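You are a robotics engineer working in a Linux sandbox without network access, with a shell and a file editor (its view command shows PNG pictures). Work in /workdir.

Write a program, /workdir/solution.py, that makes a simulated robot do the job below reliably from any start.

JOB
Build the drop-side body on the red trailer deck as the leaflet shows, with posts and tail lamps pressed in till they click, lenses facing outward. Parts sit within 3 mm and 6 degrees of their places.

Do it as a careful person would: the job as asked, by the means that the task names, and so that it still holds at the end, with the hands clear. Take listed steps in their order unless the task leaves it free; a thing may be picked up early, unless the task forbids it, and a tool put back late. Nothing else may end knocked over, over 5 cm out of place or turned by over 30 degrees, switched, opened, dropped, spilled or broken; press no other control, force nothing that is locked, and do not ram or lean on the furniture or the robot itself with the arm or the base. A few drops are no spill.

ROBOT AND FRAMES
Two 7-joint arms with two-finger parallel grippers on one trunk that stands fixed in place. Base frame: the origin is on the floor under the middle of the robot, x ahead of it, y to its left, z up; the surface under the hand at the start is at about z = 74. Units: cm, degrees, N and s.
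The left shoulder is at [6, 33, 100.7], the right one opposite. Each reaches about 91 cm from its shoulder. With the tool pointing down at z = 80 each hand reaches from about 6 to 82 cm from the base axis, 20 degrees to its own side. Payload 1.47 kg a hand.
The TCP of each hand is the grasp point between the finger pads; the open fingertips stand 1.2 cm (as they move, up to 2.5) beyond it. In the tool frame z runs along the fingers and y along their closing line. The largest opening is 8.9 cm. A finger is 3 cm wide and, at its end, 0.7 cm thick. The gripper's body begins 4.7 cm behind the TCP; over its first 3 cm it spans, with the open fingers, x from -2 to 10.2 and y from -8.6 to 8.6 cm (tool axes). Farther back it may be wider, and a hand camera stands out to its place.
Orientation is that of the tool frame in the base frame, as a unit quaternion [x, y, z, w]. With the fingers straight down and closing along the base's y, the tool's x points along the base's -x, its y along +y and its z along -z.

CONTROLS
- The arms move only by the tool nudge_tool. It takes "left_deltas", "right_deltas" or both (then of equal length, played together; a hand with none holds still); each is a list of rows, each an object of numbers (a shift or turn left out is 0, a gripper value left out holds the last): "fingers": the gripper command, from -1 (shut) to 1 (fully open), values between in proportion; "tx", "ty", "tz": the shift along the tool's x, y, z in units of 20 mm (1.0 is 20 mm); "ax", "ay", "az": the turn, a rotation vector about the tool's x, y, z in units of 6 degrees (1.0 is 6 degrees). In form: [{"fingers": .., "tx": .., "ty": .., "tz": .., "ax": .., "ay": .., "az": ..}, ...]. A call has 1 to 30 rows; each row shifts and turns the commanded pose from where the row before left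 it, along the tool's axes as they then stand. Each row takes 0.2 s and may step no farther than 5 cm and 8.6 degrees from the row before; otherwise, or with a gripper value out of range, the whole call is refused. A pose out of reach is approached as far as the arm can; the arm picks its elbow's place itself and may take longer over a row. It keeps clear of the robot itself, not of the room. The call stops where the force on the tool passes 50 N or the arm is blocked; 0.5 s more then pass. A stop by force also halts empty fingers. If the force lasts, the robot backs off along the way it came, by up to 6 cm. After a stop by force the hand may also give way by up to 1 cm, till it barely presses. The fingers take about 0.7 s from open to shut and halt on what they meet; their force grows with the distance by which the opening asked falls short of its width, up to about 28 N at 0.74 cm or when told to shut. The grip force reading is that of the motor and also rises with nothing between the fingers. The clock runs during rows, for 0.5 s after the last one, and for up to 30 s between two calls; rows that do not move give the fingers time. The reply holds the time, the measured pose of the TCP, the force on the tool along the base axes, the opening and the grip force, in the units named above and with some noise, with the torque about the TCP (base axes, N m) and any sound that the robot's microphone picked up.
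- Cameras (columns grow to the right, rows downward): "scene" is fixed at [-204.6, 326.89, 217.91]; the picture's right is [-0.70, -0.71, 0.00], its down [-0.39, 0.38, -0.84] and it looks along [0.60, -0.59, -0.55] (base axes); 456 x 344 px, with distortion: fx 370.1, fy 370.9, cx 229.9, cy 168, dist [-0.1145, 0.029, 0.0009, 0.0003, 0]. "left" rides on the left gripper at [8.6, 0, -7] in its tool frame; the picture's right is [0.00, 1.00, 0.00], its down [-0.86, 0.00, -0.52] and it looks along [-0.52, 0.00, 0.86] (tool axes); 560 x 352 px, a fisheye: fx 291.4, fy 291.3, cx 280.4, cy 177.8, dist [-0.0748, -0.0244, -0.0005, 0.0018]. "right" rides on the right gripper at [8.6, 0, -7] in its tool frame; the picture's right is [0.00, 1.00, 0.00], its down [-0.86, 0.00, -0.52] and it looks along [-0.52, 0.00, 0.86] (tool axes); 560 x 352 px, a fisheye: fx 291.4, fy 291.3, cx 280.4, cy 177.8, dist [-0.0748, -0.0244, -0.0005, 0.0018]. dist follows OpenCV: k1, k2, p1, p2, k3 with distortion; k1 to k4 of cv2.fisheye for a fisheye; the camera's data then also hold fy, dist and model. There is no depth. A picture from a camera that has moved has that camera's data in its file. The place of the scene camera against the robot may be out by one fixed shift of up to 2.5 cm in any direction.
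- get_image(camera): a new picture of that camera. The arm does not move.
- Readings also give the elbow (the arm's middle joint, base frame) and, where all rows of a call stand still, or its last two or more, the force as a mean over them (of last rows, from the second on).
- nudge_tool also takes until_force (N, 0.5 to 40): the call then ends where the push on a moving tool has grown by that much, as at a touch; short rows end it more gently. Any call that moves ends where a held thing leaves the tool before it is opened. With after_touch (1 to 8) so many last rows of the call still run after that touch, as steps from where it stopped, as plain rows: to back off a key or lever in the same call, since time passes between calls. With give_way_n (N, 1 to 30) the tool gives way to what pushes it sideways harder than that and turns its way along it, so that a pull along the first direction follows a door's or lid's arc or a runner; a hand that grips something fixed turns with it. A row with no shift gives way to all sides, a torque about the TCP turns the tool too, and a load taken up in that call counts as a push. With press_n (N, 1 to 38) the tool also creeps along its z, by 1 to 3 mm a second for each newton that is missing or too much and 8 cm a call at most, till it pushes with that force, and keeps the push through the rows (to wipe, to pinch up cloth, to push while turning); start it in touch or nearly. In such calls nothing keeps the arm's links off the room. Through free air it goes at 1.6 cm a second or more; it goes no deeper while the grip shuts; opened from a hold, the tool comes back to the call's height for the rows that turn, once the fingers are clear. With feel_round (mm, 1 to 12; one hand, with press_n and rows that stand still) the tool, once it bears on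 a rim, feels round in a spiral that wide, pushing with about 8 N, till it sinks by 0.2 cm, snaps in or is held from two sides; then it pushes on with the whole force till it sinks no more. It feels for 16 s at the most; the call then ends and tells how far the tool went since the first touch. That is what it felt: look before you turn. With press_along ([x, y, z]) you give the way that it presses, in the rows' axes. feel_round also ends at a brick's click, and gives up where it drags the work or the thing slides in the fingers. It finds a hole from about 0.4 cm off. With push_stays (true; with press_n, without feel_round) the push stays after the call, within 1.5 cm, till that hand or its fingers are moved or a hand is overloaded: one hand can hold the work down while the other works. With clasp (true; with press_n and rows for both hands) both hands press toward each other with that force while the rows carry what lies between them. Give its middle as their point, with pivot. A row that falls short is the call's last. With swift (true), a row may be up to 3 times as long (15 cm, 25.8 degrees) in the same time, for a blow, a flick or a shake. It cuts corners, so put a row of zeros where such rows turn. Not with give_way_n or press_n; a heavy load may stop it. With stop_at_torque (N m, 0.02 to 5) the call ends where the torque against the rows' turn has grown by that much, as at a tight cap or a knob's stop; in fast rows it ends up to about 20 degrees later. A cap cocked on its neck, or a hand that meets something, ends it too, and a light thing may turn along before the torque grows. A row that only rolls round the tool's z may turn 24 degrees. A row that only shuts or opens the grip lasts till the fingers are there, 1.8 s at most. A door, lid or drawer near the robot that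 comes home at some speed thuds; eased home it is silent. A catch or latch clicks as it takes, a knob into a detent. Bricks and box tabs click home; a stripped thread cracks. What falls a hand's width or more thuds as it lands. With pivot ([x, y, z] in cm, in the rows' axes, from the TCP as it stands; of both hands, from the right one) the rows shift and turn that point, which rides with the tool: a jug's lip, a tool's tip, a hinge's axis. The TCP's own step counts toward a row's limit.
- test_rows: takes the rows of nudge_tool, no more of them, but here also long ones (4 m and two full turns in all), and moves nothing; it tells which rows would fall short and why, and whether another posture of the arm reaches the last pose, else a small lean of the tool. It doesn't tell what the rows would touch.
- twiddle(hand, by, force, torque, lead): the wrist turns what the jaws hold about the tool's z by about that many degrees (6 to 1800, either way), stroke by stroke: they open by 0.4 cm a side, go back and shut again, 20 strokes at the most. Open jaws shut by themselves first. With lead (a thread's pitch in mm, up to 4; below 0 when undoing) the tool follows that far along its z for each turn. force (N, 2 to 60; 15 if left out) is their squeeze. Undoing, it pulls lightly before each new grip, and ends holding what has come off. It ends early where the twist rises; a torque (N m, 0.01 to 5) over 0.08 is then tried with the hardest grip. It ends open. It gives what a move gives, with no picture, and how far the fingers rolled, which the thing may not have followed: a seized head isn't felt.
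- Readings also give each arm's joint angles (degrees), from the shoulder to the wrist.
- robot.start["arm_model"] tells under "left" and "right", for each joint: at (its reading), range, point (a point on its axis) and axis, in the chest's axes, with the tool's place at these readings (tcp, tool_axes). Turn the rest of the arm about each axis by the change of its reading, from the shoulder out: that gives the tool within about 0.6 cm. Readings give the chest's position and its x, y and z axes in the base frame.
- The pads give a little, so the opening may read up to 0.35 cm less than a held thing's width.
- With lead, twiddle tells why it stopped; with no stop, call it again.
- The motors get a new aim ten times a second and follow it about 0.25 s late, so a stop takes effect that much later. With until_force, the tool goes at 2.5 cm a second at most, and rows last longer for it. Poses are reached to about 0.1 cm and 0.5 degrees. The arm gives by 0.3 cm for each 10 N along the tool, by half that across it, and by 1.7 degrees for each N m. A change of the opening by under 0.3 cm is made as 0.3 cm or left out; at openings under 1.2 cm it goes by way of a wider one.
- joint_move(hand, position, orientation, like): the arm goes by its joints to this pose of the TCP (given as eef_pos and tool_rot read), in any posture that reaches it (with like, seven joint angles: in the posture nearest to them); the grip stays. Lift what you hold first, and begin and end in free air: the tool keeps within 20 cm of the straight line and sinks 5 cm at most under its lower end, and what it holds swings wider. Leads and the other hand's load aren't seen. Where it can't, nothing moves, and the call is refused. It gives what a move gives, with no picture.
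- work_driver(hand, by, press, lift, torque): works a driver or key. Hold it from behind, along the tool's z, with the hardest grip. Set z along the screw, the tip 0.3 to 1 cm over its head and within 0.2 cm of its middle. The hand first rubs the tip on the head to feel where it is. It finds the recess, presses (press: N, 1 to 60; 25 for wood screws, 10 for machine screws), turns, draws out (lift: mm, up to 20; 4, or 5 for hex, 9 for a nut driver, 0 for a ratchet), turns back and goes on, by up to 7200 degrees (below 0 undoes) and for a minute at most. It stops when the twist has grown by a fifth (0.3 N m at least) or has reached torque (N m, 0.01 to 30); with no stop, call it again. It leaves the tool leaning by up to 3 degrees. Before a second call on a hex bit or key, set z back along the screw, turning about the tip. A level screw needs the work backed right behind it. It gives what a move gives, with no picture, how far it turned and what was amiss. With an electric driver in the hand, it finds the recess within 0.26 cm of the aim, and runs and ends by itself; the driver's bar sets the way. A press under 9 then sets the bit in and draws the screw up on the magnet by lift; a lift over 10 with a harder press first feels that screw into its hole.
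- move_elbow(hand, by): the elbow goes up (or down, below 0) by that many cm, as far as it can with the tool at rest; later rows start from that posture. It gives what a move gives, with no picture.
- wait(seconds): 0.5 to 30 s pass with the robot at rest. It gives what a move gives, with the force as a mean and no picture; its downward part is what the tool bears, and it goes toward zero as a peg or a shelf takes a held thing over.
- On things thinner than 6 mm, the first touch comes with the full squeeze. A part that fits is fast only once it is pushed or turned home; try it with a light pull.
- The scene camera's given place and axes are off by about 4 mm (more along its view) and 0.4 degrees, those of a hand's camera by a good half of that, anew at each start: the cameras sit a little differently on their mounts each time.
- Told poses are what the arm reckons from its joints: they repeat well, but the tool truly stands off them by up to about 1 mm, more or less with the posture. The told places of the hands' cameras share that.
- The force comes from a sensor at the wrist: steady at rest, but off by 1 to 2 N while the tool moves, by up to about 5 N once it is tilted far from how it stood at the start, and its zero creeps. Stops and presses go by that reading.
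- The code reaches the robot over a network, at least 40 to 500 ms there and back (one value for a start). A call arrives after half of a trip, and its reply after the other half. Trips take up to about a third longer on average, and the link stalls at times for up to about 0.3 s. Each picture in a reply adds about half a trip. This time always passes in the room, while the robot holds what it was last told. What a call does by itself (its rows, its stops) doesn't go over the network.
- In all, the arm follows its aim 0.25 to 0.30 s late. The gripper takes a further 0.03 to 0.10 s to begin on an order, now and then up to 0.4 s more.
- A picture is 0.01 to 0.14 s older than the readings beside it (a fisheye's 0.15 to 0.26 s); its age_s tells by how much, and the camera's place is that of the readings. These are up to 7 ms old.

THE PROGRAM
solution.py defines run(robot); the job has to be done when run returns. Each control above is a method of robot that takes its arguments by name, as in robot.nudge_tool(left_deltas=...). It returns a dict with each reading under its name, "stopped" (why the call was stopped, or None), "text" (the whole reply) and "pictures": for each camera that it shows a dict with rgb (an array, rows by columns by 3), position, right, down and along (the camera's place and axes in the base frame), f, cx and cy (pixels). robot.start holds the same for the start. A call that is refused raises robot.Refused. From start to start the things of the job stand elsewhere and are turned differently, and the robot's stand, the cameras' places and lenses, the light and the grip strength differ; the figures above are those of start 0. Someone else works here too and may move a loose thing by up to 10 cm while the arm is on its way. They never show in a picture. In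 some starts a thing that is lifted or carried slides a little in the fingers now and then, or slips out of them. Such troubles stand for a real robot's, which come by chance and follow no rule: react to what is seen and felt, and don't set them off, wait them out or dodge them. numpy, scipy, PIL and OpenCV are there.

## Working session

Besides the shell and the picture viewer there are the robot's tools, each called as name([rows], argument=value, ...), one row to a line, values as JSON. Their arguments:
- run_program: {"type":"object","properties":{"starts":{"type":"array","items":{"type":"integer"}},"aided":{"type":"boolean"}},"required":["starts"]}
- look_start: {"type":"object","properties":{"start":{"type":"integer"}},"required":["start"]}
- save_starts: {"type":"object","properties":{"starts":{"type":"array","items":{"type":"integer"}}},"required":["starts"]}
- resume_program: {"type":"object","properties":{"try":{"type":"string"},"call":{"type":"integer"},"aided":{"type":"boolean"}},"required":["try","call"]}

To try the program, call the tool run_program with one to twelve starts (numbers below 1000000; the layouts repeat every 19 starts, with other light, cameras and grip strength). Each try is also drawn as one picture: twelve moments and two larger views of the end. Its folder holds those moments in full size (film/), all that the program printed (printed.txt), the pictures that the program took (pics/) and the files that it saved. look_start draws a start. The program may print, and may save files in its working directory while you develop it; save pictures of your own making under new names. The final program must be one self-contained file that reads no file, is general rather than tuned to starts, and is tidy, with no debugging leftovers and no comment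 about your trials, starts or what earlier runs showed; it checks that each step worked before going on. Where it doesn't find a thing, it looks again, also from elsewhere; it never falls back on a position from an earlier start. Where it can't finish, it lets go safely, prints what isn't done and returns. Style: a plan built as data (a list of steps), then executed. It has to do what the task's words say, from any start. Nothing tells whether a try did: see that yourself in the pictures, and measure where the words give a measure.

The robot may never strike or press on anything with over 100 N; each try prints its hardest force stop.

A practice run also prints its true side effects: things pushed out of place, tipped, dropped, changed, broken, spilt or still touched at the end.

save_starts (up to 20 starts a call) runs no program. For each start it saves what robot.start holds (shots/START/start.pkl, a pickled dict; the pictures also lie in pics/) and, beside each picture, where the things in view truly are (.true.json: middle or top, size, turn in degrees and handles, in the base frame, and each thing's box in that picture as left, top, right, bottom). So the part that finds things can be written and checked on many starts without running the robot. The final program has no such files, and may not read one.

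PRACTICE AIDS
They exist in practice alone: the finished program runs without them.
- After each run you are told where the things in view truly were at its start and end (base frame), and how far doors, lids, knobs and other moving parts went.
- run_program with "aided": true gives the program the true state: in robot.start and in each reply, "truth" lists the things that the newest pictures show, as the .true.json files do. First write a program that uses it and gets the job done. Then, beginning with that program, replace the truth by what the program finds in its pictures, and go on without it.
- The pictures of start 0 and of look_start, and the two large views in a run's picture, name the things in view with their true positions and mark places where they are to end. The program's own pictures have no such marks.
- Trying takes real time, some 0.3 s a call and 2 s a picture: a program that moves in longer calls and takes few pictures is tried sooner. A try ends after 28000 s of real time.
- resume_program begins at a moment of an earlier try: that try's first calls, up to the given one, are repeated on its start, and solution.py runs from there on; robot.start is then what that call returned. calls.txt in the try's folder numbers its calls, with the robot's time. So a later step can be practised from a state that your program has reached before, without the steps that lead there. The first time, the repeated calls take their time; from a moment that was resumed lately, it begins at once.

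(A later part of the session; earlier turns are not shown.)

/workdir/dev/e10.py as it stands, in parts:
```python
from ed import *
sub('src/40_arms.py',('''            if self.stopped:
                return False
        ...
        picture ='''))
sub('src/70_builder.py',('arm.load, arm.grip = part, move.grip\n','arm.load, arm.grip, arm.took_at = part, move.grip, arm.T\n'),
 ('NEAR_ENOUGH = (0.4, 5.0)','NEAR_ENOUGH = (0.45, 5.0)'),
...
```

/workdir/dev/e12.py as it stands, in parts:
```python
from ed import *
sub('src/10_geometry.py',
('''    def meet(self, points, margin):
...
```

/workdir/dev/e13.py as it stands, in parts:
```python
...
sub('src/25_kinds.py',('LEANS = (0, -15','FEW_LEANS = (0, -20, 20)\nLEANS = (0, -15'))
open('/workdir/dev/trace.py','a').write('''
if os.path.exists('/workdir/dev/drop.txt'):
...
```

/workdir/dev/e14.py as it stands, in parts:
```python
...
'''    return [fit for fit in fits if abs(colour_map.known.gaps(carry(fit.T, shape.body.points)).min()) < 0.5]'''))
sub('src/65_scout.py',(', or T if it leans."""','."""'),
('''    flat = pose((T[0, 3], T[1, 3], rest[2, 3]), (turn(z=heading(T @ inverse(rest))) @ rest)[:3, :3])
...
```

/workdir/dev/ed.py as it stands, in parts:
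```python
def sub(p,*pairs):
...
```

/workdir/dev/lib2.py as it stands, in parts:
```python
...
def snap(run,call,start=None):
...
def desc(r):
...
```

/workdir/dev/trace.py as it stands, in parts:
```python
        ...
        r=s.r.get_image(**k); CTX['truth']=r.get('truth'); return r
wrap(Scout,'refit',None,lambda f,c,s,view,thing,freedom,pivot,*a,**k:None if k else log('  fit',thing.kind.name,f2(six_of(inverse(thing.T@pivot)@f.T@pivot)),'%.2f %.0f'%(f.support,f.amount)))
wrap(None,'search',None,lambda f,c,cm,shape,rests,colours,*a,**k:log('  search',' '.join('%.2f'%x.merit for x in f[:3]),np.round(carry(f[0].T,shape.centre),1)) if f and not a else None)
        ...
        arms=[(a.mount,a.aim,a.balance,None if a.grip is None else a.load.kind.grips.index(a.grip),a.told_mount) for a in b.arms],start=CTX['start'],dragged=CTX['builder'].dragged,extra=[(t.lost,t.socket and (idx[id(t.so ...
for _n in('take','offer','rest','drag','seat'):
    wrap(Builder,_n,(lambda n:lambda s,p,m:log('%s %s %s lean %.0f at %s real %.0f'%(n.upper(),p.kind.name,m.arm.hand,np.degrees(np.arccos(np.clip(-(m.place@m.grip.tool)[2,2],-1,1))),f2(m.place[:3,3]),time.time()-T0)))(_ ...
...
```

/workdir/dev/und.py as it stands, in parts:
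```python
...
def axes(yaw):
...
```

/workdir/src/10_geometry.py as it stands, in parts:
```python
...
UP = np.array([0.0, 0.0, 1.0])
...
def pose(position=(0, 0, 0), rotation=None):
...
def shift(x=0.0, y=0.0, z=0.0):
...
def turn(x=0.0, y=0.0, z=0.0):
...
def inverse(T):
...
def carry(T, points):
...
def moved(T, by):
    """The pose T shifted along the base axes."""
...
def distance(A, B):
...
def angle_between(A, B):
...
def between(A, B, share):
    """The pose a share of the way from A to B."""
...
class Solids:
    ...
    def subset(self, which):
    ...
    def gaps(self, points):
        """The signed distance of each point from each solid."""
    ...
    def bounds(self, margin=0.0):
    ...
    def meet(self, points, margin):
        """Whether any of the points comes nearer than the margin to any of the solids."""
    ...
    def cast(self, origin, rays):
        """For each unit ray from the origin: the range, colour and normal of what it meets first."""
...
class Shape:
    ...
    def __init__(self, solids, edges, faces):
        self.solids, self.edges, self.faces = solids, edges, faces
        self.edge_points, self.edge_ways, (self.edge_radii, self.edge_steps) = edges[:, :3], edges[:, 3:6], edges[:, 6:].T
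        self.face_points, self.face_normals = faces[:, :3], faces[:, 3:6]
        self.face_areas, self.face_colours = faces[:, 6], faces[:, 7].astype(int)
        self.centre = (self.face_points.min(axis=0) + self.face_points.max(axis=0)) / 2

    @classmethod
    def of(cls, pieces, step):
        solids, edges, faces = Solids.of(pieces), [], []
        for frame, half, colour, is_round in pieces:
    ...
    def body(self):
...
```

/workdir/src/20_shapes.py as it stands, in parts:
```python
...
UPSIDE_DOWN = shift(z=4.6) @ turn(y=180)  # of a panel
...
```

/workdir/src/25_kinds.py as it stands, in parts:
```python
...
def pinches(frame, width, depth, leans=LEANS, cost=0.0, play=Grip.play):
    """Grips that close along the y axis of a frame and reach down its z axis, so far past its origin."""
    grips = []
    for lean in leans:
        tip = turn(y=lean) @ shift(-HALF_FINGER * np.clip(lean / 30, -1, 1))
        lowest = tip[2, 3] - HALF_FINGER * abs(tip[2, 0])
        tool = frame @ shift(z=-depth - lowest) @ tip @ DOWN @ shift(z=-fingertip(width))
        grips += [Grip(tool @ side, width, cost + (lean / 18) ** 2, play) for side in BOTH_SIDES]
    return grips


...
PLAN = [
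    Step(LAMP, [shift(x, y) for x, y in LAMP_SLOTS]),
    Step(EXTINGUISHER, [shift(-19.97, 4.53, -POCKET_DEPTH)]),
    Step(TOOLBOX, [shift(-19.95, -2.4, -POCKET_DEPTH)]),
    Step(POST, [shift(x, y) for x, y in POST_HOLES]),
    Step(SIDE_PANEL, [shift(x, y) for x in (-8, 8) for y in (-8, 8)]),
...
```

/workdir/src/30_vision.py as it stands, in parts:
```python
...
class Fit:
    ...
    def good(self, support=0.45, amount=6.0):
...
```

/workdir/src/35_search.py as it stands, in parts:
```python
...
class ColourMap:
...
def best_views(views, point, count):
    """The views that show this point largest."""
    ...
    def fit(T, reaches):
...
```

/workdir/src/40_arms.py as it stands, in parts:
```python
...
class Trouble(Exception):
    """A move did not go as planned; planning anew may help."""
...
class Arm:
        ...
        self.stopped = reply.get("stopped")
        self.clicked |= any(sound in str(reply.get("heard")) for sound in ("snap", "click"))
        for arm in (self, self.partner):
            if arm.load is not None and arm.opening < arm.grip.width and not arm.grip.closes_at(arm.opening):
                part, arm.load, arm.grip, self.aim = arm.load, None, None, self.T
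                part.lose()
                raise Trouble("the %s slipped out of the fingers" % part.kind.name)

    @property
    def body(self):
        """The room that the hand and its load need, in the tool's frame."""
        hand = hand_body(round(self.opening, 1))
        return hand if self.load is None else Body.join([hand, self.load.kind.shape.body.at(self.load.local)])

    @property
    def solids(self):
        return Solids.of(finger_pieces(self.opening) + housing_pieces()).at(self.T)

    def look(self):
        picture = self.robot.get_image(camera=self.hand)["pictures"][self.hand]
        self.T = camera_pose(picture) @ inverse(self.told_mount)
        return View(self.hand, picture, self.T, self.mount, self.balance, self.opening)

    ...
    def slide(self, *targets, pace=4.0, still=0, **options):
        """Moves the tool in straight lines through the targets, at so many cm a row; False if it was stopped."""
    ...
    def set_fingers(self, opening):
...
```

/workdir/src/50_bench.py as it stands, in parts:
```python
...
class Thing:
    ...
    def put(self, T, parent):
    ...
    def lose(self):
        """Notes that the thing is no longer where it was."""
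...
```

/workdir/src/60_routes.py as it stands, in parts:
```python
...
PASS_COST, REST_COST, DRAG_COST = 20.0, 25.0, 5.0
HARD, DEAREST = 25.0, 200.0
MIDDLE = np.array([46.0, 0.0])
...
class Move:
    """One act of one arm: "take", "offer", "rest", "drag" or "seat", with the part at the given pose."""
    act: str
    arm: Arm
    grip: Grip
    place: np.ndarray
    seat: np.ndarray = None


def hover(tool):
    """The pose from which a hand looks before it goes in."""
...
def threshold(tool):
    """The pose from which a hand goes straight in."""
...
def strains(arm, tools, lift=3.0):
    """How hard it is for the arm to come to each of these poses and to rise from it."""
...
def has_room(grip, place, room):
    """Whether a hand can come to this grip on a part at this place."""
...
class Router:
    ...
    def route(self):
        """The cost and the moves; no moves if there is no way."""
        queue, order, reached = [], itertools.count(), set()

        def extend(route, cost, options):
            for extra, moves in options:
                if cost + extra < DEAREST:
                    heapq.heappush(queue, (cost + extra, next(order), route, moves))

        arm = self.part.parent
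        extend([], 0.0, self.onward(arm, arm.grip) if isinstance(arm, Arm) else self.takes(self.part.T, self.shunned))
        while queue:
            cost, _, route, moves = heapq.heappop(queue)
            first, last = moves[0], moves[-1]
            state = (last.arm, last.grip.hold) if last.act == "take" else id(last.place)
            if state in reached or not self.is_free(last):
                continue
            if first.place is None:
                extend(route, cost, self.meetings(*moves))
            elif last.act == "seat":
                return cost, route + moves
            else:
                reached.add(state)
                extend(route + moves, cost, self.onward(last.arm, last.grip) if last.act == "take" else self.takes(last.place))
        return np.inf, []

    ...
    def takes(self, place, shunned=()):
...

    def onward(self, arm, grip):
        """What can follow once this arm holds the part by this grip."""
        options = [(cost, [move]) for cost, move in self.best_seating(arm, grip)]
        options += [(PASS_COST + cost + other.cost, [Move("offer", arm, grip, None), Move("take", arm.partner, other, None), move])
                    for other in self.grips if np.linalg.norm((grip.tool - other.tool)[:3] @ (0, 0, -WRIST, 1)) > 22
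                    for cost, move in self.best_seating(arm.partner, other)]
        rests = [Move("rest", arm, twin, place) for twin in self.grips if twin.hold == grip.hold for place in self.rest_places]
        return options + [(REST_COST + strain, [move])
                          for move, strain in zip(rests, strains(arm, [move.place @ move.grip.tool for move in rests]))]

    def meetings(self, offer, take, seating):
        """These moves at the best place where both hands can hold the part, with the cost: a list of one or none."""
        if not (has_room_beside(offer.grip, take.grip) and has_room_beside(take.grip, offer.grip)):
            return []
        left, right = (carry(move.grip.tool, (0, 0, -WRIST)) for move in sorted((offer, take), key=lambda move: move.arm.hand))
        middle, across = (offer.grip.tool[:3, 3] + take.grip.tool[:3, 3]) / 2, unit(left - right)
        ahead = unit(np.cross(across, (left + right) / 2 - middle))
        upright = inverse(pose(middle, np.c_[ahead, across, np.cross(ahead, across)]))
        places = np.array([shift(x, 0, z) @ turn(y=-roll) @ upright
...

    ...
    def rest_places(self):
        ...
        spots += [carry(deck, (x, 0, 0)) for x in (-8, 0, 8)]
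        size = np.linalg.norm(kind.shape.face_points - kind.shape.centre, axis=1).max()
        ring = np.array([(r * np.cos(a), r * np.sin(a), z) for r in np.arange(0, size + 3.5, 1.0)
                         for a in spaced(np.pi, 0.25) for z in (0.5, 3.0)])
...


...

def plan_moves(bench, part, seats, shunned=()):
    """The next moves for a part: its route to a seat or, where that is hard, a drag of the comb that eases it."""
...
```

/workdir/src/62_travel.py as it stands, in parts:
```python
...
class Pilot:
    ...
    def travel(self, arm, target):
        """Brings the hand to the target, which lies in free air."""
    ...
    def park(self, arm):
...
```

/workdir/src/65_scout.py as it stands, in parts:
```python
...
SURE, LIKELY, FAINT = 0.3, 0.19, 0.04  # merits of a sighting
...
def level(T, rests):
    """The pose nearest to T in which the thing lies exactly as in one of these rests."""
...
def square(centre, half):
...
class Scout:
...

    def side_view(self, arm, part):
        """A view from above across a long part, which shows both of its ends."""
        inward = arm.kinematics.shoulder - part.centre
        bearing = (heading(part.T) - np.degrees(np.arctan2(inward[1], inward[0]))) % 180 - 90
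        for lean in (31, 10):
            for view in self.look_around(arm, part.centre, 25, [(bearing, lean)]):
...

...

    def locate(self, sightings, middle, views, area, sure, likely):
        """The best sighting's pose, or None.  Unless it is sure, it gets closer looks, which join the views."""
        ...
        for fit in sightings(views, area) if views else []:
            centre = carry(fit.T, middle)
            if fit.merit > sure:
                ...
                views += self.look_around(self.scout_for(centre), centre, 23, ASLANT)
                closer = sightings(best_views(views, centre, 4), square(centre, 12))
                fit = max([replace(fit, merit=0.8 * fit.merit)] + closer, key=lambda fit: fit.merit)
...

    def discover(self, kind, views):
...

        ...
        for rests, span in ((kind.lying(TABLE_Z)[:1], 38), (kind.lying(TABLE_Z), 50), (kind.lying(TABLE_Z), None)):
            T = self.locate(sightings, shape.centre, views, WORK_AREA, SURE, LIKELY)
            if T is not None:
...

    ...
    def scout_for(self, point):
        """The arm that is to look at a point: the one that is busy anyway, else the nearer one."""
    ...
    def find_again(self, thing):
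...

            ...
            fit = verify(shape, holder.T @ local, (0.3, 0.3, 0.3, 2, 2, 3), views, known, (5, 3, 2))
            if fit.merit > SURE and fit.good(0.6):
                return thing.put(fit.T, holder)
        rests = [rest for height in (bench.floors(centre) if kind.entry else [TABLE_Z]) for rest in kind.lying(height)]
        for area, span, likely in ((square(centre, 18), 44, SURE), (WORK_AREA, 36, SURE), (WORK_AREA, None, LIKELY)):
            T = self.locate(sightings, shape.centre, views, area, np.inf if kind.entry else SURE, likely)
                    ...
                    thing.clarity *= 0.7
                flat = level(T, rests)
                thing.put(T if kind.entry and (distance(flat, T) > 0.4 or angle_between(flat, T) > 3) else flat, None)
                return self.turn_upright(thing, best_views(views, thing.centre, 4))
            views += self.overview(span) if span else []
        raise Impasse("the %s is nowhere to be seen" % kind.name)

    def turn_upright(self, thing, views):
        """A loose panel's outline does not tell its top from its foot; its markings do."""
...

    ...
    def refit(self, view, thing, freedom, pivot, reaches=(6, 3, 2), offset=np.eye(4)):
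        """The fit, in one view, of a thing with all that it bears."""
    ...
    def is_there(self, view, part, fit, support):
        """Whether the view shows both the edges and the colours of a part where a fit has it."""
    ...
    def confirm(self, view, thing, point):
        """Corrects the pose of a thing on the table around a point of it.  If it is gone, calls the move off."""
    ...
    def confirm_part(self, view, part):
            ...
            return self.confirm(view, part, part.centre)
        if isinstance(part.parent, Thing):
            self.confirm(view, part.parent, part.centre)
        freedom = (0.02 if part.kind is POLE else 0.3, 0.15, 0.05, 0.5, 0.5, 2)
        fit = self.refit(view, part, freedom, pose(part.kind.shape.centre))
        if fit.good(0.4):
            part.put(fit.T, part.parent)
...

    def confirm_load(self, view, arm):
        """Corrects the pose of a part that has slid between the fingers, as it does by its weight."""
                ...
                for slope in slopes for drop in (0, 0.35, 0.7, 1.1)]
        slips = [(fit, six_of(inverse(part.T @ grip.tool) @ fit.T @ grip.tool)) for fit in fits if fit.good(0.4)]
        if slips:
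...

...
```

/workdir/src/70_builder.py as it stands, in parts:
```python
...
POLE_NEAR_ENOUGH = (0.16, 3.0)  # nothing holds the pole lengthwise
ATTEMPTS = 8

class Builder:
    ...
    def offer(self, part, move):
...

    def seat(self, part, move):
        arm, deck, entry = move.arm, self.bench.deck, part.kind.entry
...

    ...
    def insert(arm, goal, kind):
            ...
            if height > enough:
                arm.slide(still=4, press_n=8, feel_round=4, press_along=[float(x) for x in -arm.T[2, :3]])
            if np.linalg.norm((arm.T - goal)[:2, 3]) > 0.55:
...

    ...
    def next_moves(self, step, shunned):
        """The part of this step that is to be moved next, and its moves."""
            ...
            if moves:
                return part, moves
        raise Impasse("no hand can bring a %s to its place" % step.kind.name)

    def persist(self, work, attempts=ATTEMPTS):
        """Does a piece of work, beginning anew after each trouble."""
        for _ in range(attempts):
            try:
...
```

```bash
cd /workdir/dev && cat > e15.py <<'EOF'
from ed import *
sub('src/10_geometry.py',('''axis=0)) / 2

    @classmethod
    def of(cls, pieces, step)''','''axis=0)) / 2
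        self.radius = np.linalg.norm(self.face_points - self.centre, axis=1).max()

    @classmethod
    def of(cls, pieces, step)'''))
sub('src/60_routes.py',('(left + right) / 2 - middle))','(left + right) / 2 - middle + offer.grip.tool[:3, 0]))'),
('"rest", "drag" or "seat"','"rest", "drag", "sweep" or "seat"'),
('''        size = np.linalg.norm(kind.shape.face_points - kind.shape.centre, axis=1).max()
''',''),('np.arange(0, size + 3.5, 1.0)','np.arange(0, kind.shape.radius + 3.5, 1.0)'),
('''        extend([], 0.0, self.onward(arm, arm.grip) if isinstance(arm, Arm) else self.takes(self.part.T, self.shunned))
''','''        if isinstance(arm, Arm):
            extend([], 0.0, self.onward(arm, arm.grip, 15 * len(self.shunned)))
        else:
            extend([], 0.0, self.takes(self.part.T, self.shunned))
'''),
('''    def onward(self, arm, grip):
        """What can follow once this arm holds the part by this grip."""''','''    def onward(self, arm, grip, doubt=0.0):
        """What can follow once this arm holds the part by this grip.  Doubt makes passing it on dearer."""'''),
('(PASS_COST + cost + other.cost,','(PASS_COST + doubt + cost + other.cost,'),
('''def plan_moves(''','''def open_ground(part, room):
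    """The shifts that take a loose part away from what hems it in, best first."""
    points = carry(part.T, part.kind.shape.body.points) + 0.4 * UP
    solids = room.solids.subset(room.solids.gaps(part.centre[None])[:, 0] < part.kind.shape.radius + 16)
    tightest, worths = min(0.0, solids.gaps(points).min()) - 0.1, []
    for length, bearing in itertools.product((3, 5, 8), range(0, 360, 15)):
        by = carry(turn(z=bearing), (length, 0, 0))
        if not any(solids.meet(points + share * by, tightest) for share in (0.15, 0.3, 0.5, 0.75, 1)):
            centre = part.centre + by + 0.4 * UP
            floor = centre[2] - solids.cast(centre, -UP[None])[0][0]
            higher = solids.subset(solids.bounds()[1][:, 2] > floor + 0.5)
            clearance = higher.gaps(points + by + (floor - points[:, 2].min()) * UP).min(initial=6.0)
            remote = max(0.0, np.linalg.norm(centre[:2] - MIDDLE) - 15)
            worths.append((clearance - 0.2 * length - 0.2 * remote, by))
    return [by for _, by in sorted(worths, key=lambda option: -option[0])]


def plan_sweep(bench, part):
    """A move that pulls a part for which there is no grip into the open, with the shut fingers pressed on it."""
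    shape, room = part.kind.shape, bench.room(without=[part])
    tops = carry(part.T, shape.face_points)[shape.face_normals @ part.T[2, :3] > 0.4]
    tops = tops[np.argsort(-tops[:, 2])]
    tops = tops[np.unique(np.rint((tops - part.centre)[:, :2] / (0.6 + shape.radius / 5)), axis=0, return_index=True)[1]]
    tips = [tip for top in tops for yaw in range(0, 180, 30) for tip in
            pinches(inverse(part.T) @ pose(top) @ turn(z=yaw), 0.0, -0.2, (0, -25, 25, -45, 45),
                    cost=3 * np.linalg.norm((top - part.centre)[:2]), play=0.0)]
    options = [(strain + tip.cost, Move("sweep", arm, tip, part.T)) for arm in bench.arms
               for tip, strain in zip(tips, strains(arm, [part.T @ tip.tool for tip in tips])) if strain < DEAREST]
    moves = (move for _, move in sorted(options, key=lambda option: option[0]) if has_room(move.grip, move.place, room))
    for by, move in itertools.product(open_ground(part, room)[:12], itertools.islice(moves, 12)):
        end = moved(part.T, by)
        if (all(has_room(move.grip, between(part.T, end, share), room) for share in (0.5, 1))
                and strains(move.arm, end @ move.grip.tool)[0] < DEAREST):
            return [replace(move, place=end)]
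    return []


def plan_moves('''))
sub('src/70_builder.py',('ATTEMPTS = 8','ATTEMPTS = 12'),
('''    def seat(self, part, move):''','''    def sweep(self, part, move):
        arm, tool = move.arm, part.T @ move.grip.tool
        self.pilot.park(arm.partner)
        arm.set_fingers(0)
        self.pilot.travel(arm, hover(tool))
        if not arm.slide(threshold(tool), moved(tool, 0.5 * UP), moved(tool, -1.5 * UP), pace=0.4, until_force=2.5):
            arm.slide(moved(arm.aim, (move.place - part.T)[:3, 3]), pace=0.3, press_n=4, press_along=arm.downward)
        arm.slide(moved(arm.aim, 3 * UP), hover(moved(arm.aim, 2 * UP)), pace=1.5)
        part.put(move.place, None)
        part.lose()
        raise Trouble("the %s had to be pulled into the open" % part.kind.name)

    def seat(self, part, move):'''),
('press_along=[float(x) for x in -arm.T[2, :3]]','press_along=arm.downward'),
('''                return part, moves
        raise''','''                return part, moves
        for part in loose:
            moves = plan_sweep(self.bench, part) if part.parent is None else []
            if moves:
                return part, moves
        raise'''))
sub('src/40_arms.py',('''    def look(self):''','''    @property
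    def downward(self):
        """The way down in the tool's axes."""
        return [float(x) for x in -self.T[2, :3]]

    def look(self):'''))
sub('src/65_scout.py',
('''    def side_view(self, arm, part):
        """A view from above across a long part, which shows both of its ends."""''','''    def side_view(self, arm, part, leans=(31, 10)):
        """A view across a long part, which shows both of its ends."""'''),
('for lean in (31, 10):','for lean in leans:'),
('def locate(self, sightings, middle,','def locate(self, sightings, shape,'),('carry(fit.T, middle)','carry(fit.T, shape.centre)'),
('self.locate(sightings, shape.centre,','self.locate(sightings, shape,'),
('square(centre, 12))','square(centre, 8 + 1.5 * shape.radius))'),
('(square(centre, 18), 44, SURE)','(square(centre, 16 + shape.radius), 44, SURE)'),
('if fit.merit > SURE and fit.good(0.6):','if fit.merit > LIKELY and fit.good(0.6):'),
('''                flat = level(T, rests)
                thing.put(T if kind.entry and (distance(flat, T) > 0.4 or angle_between(flat, T) > 3) else flat, None)
                return self.turn_upright(thing, best_views(views, thing.centre, 4))
''','''                flat = level(T, rests)
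                leans = kind.entry and (distance(flat, T) > 0.4 or angle_between(flat, T) > 3)
                return self.note_place(thing, T if leans else flat, views)
'''),
('''    def turn_upright(self''','''    def note_place(self, thing, T, views):
        """Puts a thing where it was found.  A panel that stands is looked at from the side."""
        if thing.kind.marks:
            T = max((T, T @ UPSIDE_DOWN), key=lambda T: T[:3, 2] @ thing.T[:3, 2])
        thing.put(T, None)
        views = best_views(views, thing.centre, 4)
        if thing.kind.marks and abs(T[2, 1]) < 0.7:
            with suppress(Trouble):
                views.append(self.side_view(self.scout_for(thing.centre), thing, (-15, 0)))
        self.turn_upright(thing, views)

    def turn_upright(self'''),
('''        if isinstance(part.parent, Thing):
            self.confirm(view, part.parent, part.centre)
        freedom''','''        if isinstance(part.parent, Thing):
            self.confirm(view, part.parent, part.centre)
        elif not self.refit(view, part, (0.3, 0.15, 0.05, 0.5, 0.5, 2), pose(part.kind.shape.centre)).good(0.5):
            self.confirm_load(view, part.parent)
        freedom'''),
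('''        slips = [(fit, six_of''','''        if not any(fit.good(0.5) for fit in fits):
            wide = (self.refit(view, part, (0.4, 0.05, 0.4, 0.5, 4, 0.5), grip.tool, (9, 5, 3, 2), shift(x, 0, z) @ turn(y=angle))
                    for x, z in ((0, 0), (-0.8, 0.6), (0.8, 0.6)) for angle in range(-35, 36, 7))
            fits += [fit for fit in wide if self.is_there(view, part, fit, 0.55)]
        slips = [(fit, six_of'''))
sub('dev/trace.py',("('take','offer','rest','drag','seat')","('take','offer','rest','drag','sweep','seat')"),('*a,**k:None if k else log','*a,**k:None if k or len(a)>1 else log'))
EOF
python e15.py; cd ..; ./build.sh dev/trace.py; cd dev; cat > y32.py <<'EOF'
from lib2 import *
for run,call,k in(('020_start2',215,2),('020_start2',407,4),('020_start1',84,0),('020_start1',366,3),('020_start2',497,4)):
    B=snap(run,call); t=time.time()
    try: part,moves=B.next_moves(PLAN[k],[]); print(desc(moves),moves[0].act,(moves[0].place-part.T)[:3,3],carry(part.T@moves[0].grip.tool,(0,0,2.5))-part.centre,'%.1fs'%(time.time()-t))
    except Impasse as e: print(e,'%.1fs'%(time.time()-t))
EOF
OMP_NUM_THREADS=1 python y32.py 2>&1 | tail -12
```

```text
2407 solution.py
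oL90-tR90-sR0 offer [-11.65  -8.89  11.97] [ 0.   -0.   -0.02] 0.2s
oL90-tR90-sR0 offer [-12.65  -9.8   16.4 ] [-0.01  0.    0.4 ] 0.9s
no hand can bring a tail lamp to its place 1.3s
sR25 sweep [1.5 2.6 0. ] [0.81 2.36 1.06] 3.5s
sL0 sweep [-2.07 -7.73  0.  ] [-1.09  0.43 -0.86] 0.4s
```

```bash
cd /workdir; ls; ls dev | head -100; wc -l src/*; cat build.sh; cat dev/drop.txt; cat dev/resume.txt
```

```text
__pycache__
build.sh
dev
mont.py
pics
runs
shots
solution.py
src
start0
v
base0.py
cal19.pkl
cal19b.pkl
cal3.pkl
drop.txt
e1.py
e10.py
e11.py
e12.py
e13.py
e14.py
e15.py
e2.py
e3.py
ed.py
ex1.py
ex2.py
ex3.py
ex4.py
fing.pkl
kin0.py
lg.py
lg.sh
lib.py
lib2.py
r1.py
r2.py
r3.py
r4.py
r5.py
r6.py
reach.py
resume.txt
rr.sh
t1.py
t10.py
t11.py
t2.py
t3.py
t4.py
t5.py
t6.py
t7.py
t8.py
t9.py
trace.py
u1.py
u2.py
u3.py
u4.py
und.py
w0.pkl
w1.pkl
w10.pkl
w11.pkl
w12.pkl
w13.pkl
w14.pkl
w15.pkl
w16.pkl
w17.pkl
w18.pkl
w2.pkl
w3.pkl
w4.pkl
w5.pkl
w6.pkl
w7.pkl
w8.pkl
w9.pkl
x1.py
x2.py
x3.py
xb.py
y1.py
y10.py
y11.py
y12.py
y13.py
y14.py
y15.py
y16.py
y17.py
y18.py
y19.py
y2.py
y20.py
y21.py
y22.py
y23.py
y24.py
y25.py
y26.py
y27.py
y28.py
y29.py
y3.py
y30.py
y31.py
y32.py
   284 src/10_geometry.py
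   144 src/20_shapes.py
   194 src/25_kinds.py
   253 src/30_vision.py
   280 src/35_search.py
    46 src/37_calibration.py
   181 src/40_arms.py
    82 src/50_bench.py
   235 src/60_routes.py
    65 src/62_travel.py
   253 src/65_scout.py
   269 src/70_builder.py
  2286 total
#!/bin/bash
# build.sh [extra dev files...]
cd /workdir; cat src/*.py "$@" > solution.py; python -m py_compile solution.py && wc -l solution.py
{'tail lamp':.3,'fire extinguisher':.4,'toolbox':.5,'post':.22,'side panel':.4,'tailgate':.5,'headboard':.5,'roof bow':.5,'ridge pole':.6}
/workdir/runs/017_start3/s_0344.pkl
```

```bash
cd /workdir; cat src/70_builder*
```

```text
# ---------------------------------------------------------------- building

CLICK_FORCES = (26, 34)
NEAR_ENOUGH = (0.45, 5.0)  # how far a part that its socket holds may seem to be off, in cm and degrees
POLE_NEAR_ENOUGH = (0.16, 3.0)  # nothing holds the pole lengthwise
ATTEMPTS = 12


class Builder:
    """Carries out the moves of the parts, and checks each."""

    def __init__(self, robot):
        left, right = arms = [Arm(robot, hand) for hand in HANDS]
        left.partner, right.partner = right, left
        self.bench = Bench(arms)
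        self.pilot = Pilot(self.bench)
        self.scout = Scout(self.bench, self.pilot)
        self.dragged = np.zeros(3)

    # ---- holding and letting go

    def grasp(self, thing, move):
        """Brings the open hand to its grip and shuts it."""
        arm, grip = move.arm, move.grip
        if arm.partner.load is None:
            self.pilot.park(arm.partner)
        if abs(arm.opening - grip.opening) > 0.2:
            arm.set_fingers(grip.opening)
        self.pilot.travel(arm, hover(thing.T @ grip.tool))
        self.scout.confirm_part(arm.look(), thing)
        tool = thing.T @ grip.tool
        arrived = arm.slide(threshold(tool), tool, pace=1.0, until_force=7) or distance(arm.T, tool) < 0.25
        if arrived:
            arm.set_fingers(0)
        if not (arrived and grip.closes_at(arm.opening)):
            self.withdraw(arm, grip.opening)
            raise Trouble("the fingers missed the %s" % thing.kind.name)

    @staticmethod
    def withdraw(arm, opening):
        arm.load = arm.grip = None
        arm.set_fingers(opening)
        arm.slide(threshold(arm.aim), hover(arm.aim), pace=1.5)

    def release(self, arm, parent):
        arm.load.put(arm.load.T, parent)
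        self.withdraw(arm, arm.grip.opening)

    @staticmethod
    def adopt(move):
        """Of the symmetric ways to describe how the part is held, takes the one that this move has."""
        arm, part = move.arm, move.arm.load
        part.local, arm.grip = part.kind.twin_near(part.local, inverse(move.grip.tool)), move.grip

    # ---- the moves

    def take(self, part, move):
        arm, giver = move.arm, part.parent
        if part.kind is POLE and giver not in (move.arm.partner, self.bench.deck):
            self.scout.misfit(self.scout.side_view(arm, part), part)
        self.grasp(part, move)
        part.socket, part.seat = (giver, part.local) if isinstance(giver, Thing) else None, None
        off = six_of(inverse(arm.T) @ part.T @ move.grip.tool) * (1, 0, 1, 0, 1, 0)
        part.put(arm.T @ twist(off) @ inverse(move.grip.tool), arm)
        arm.load, arm.grip, arm.took_at = part, move.grip, arm.T
        if isinstance(giver, Arm):
            self.withdraw(giver, giver.grip.opening)
            self.pilot.park(giver)
        else:
            arm.slide(moved(arm.aim, (part.kind.entry + 1.8 if giver is self.bench.deck else 3.0) * UP), pace=1.0)

    def offer(self, part, move):
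        self.pilot.park(move.arm.partner)
        self.pilot.travel(move.arm, move.place @ move.grip.tool)
        self.scout.confirm_load(move.arm.look(), move.arm)

    def rest(self, part, move):
        arm = move.arm
        self.adopt(move)
        self.pilot.park(arm.partner)
        self.pilot.travel(arm, moved(move.place @ inverse(part.local), 2.5 * UP))
        self.scout.confirm_load(arm.look(), arm)
        goal = move.place @ inverse(part.local)
        arm.slide(moved(goal, 1.5 * UP), moved(goal, -0.5 * UP), pace=0.25, until_force=2.5)
        self.release(arm, None)
        part.put(moved(move.place, -0.04 * UP), None)

    def drag(self, holder, move):
        arm, by = move.arm, move.place[:3, 3] - holder.T[:3, 3]
        self.grasp(holder, move)
        start = arm.aim
        arm.slide(moved(start, drag_corner(by)), moved(start, by), pace=0.5, until_force=12)
        by = (arm.T - start)[:3, 3] * (1, 1, 0)
        holder.put(moved(holder.T, by), None)
        self.dragged += by
        self.withdraw(arm, move.grip.opening)

    def sweep(self, part, move):
        arm, tool = move.arm, part.T @ move.grip.tool
        self.pilot.park(arm.partner)
        arm.set_fingers(0)
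        self.pilot.travel(arm, hover(tool))
        if not arm.slide(threshold(tool), moved(tool, 0.5 * UP), moved(tool, -1.5 * UP), pace=0.4, until_force=2.5):
            arm.slide(moved(arm.aim, (move.place - part.T)[:3, 3]), pace=0.3, press_n=4, press_along=arm.downward)
        arm.slide(moved(arm.aim, 3 * UP), hover(moved(arm.aim, 2 * UP)), pace=1.5)
        part.put(move.place, None)
        part.lose()
        raise Trouble("the %s had to be pulled into the open" % part.kind.name)

    def seat(self, part, move):
        arm, deck, entry = move.arm, self.bench.deck, part.kind.entry
        self.adopt(move)
        self.pilot.park(arm.partner)
        for _ in range(3):
            self.pilot.travel(arm, moved(deck.T @ move.seat @ inverse(part.local), (entry + 1.8) * UP))
            view = arm.look()
            self.scout.confirm_load(view, arm)
            self.scout.confirm(view, deck, (deck.T @ move.seat)[:3, 3])
            goal, part.socket = deck.T @ move.seat @ inverse(part.local), (deck, move.seat)
            if self.insert(arm, goal, part.kind):
                break
            arm.slide(moved(arm.aim, (goal[2, 3] + entry + 1.8 - arm.aim[2, 3]) * UP), pace=1.0)
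        else:
            raise Trouble("the %s does not go in" % part.kind.name)
        if part.kind.clicks:
            self.press(arm, CLICK_FORCES)
        self.release(arm, deck)
        part.local = move.seat
        if part.kind.clicks and not arm.clicked:
            self.press_from_above(arm, part)
        self.check_seat(part, move)

    @staticmethod
    def insert(arm, goal, kind):
        """Lowers the part into its socket, feeling for it if it lands on the rim; True if it got low enough."""
        enough = min(2.0, 0.6 * kind.entry + 0.1 * kind.clicks)
        arm.slide(moved(goal, (kind.entry + 1.3) * UP), pace=1.0)
        arm.clicked, height = False, np.inf
        while height - (arm.T[2, 3] - goal[2, 3]) > 0.3:
            arm.slide(moved(arm.aim, (goal[2, 3] - 0.6 - arm.aim[2, 3]) * UP), pace=0.3, until_force=5)
            height = arm.T[2, 3] - goal[2, 3]
            if height > enough:
                arm.slide(still=4, press_n=8, feel_round=4, press_along=arm.downward)
            if np.linalg.norm((arm.T - goal)[:2, 3]) > 0.55:
                break
            if arm.T[2, 3] - goal[2, 3] <= enough:
                return True
        return False

    @staticmethod
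    def press(arm, forces):
        """Pushes down, harder each time, till a click is heard."""
        for force in forces:
            if not arm.clicked:
                arm.slide(moved(arm.aim, -2.0 * UP), pace=0.15, until_force=force)

    def press_from_above(self, arm, part):
        """Pushes a part home with the shut fingers."""
        top = carry(part.T, part.kind.shape.face_points)[:, 2].max()
        tool = moved(arm.aim, np.r_[part.T[:2, 3], top + 1.5] - carry(arm.aim, (0, 0, fingertip(0))))
        arm.set_fingers(0)
        self.pilot.travel(arm, tool)
        arm.slide(moved(tool, -2.0 * UP), pace=0.3, until_force=5)
        self.press(arm, CLICK_FORCES)
        arm.slide(tool, hover(tool), pace=1.5)

    def check_seat(self, part, move):
        """Counts the part as fitted if it has clicked, or if the camera shows it in its place."""
        arm = move.arm
        if not (part.kind.clicks and arm.clicked):
            view = self.scout.side_view(arm, part) if part.kind is POLE else arm.look()
            if np.greater(self.scout.misfit(view, part), POLE_NEAR_ENOUGH if part.kind is POLE else NEAR_ENOUGH).any():
                raise Trouble("the %s does not sit right" % part.kind.name)
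        part.local = part.seat = move.seat

    # ---- the plan

    def open_seats(self, step):
        return [seat for seat in step.seats if not any(thing.seat is seat for thing in self.bench.things)]

    def next_moves(self, step, shunned):
        """The part of this step that is to be moved next, and its moves."""
        loose = [thing for thing in self.bench.things if thing.kind is step.kind and thing.seat is None]
        for part in sorted(loose, key=lambda part: (not isinstance(part.parent, Arm), part.T[0, 3])):
            moves = plan_moves(self.bench, part, self.open_seats(step), shunned)
            if moves:
                return part, moves
        for part in loose:
            moves = plan_sweep(self.bench, part) if part.parent is None else []
            if moves:
                return part, moves
        raise Impasse("no hand can bring a %s to its place" % step.kind.name)

    def persist(self, work, attempts=ATTEMPTS):
        """Does a piece of work, beginning anew after each trouble."""
        for _ in range(attempts):
            try:
                for thing in self.bench.things:
                    if thing.lost:
                        self.scout.find_again(thing)
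                return work()
            except Trouble as trouble:
                reason = str(trouble)
                print("Trying again:", reason)
        raise Impasse(reason)

    def fit_part(self, step, shunned):
        """Fits one more part of the step."""
        wanting = len(self.open_seats(step))
        while len(self.open_seats(step)) >= wanting:
            part, moves = self.next_moves(step, shunned)
            for move in moves:
                shunned.append(move.grip)
                getattr(self, move.act)(self.bench.comb if move.act == "drag" else part, move)
                shunned.pop()

    def return_comb(self):
        """Pushes the comb back to about where it stood."""
        while np.linalg.norm(self.dragged) > 2.5:
            shifts = [np.array([x, y, 0.0]) for x in range(0, 15) for y in range(-14, 15)]
            shifts = sorted((by for by in shifts if np.linalg.norm(self.dragged + by) < np.linalg.norm(self.dragged) - 1),
                            key=lambda by: np.linalg.norm(self.dragged + by))
            move, before = next(drags(self.bench, self.bench.comb, shifts), None), np.linalg.norm(self.dragged)
            if move is None:
                return
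            self.drag(self.bench.comb, move)
            if np.linalg.norm(self.dragged) > before - 0.5:
                raise Trouble("the comb does not go back")

    def carry_out(self, step):
        while self.open_seats(step):
            self.persist(partial(self.fit_part, step, []))
        if not any(thing.parent is self.bench.comb for thing in self.bench.things):
            with suppress(Impasse):
                self.persist(self.return_comb, 3)

    def stand_back(self):
        """Lays down whatever a hand still holds, and takes both hands away."""
        for arm in self.bench.arms:
            with suppress(Trouble):
                if arm.load is not None:
                    router = Router(self.bench, arm.load, [])
                    rests = (moves[0] for cost, moves in sorted(router.onward(arm, arm.grip), key=lambda option: option[0]))
                    for move in itertools.islice(filter(router.is_free, rests), 1):
                        self.rest(arm.load, move)
            with suppress(Trouble):
                if arm.load is not None:
                    arm.slide(moved(arm.aim, (TABLE_Z - arm.aim[2, 3]) * UP), pace=0.5, until_force=3)
                    self.release(arm, None)
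            with suppress(Trouble):
                self.pilot.park(arm)


def run(robot):
    builder = Builder(robot)
    views = [View(arm.hand, robot.start["pictures"][arm.hand], arm.T, arm.mount, arm.balance)
             for arm in builder.bench.arms]
    try:
        builder.scout.survey(views)
        for step in PLAN:
            builder.carry_out(step)
    except (Impasse, Trouble, robot.Refused) as reason:
        print("Stopped: %s." % reason)
    builder.stand_back()
    for step in PLAN:
        if builder.open_seats(step):
            print("Not done: %d x %s." % (len(builder.open_seats(step)), step.kind.name))
```

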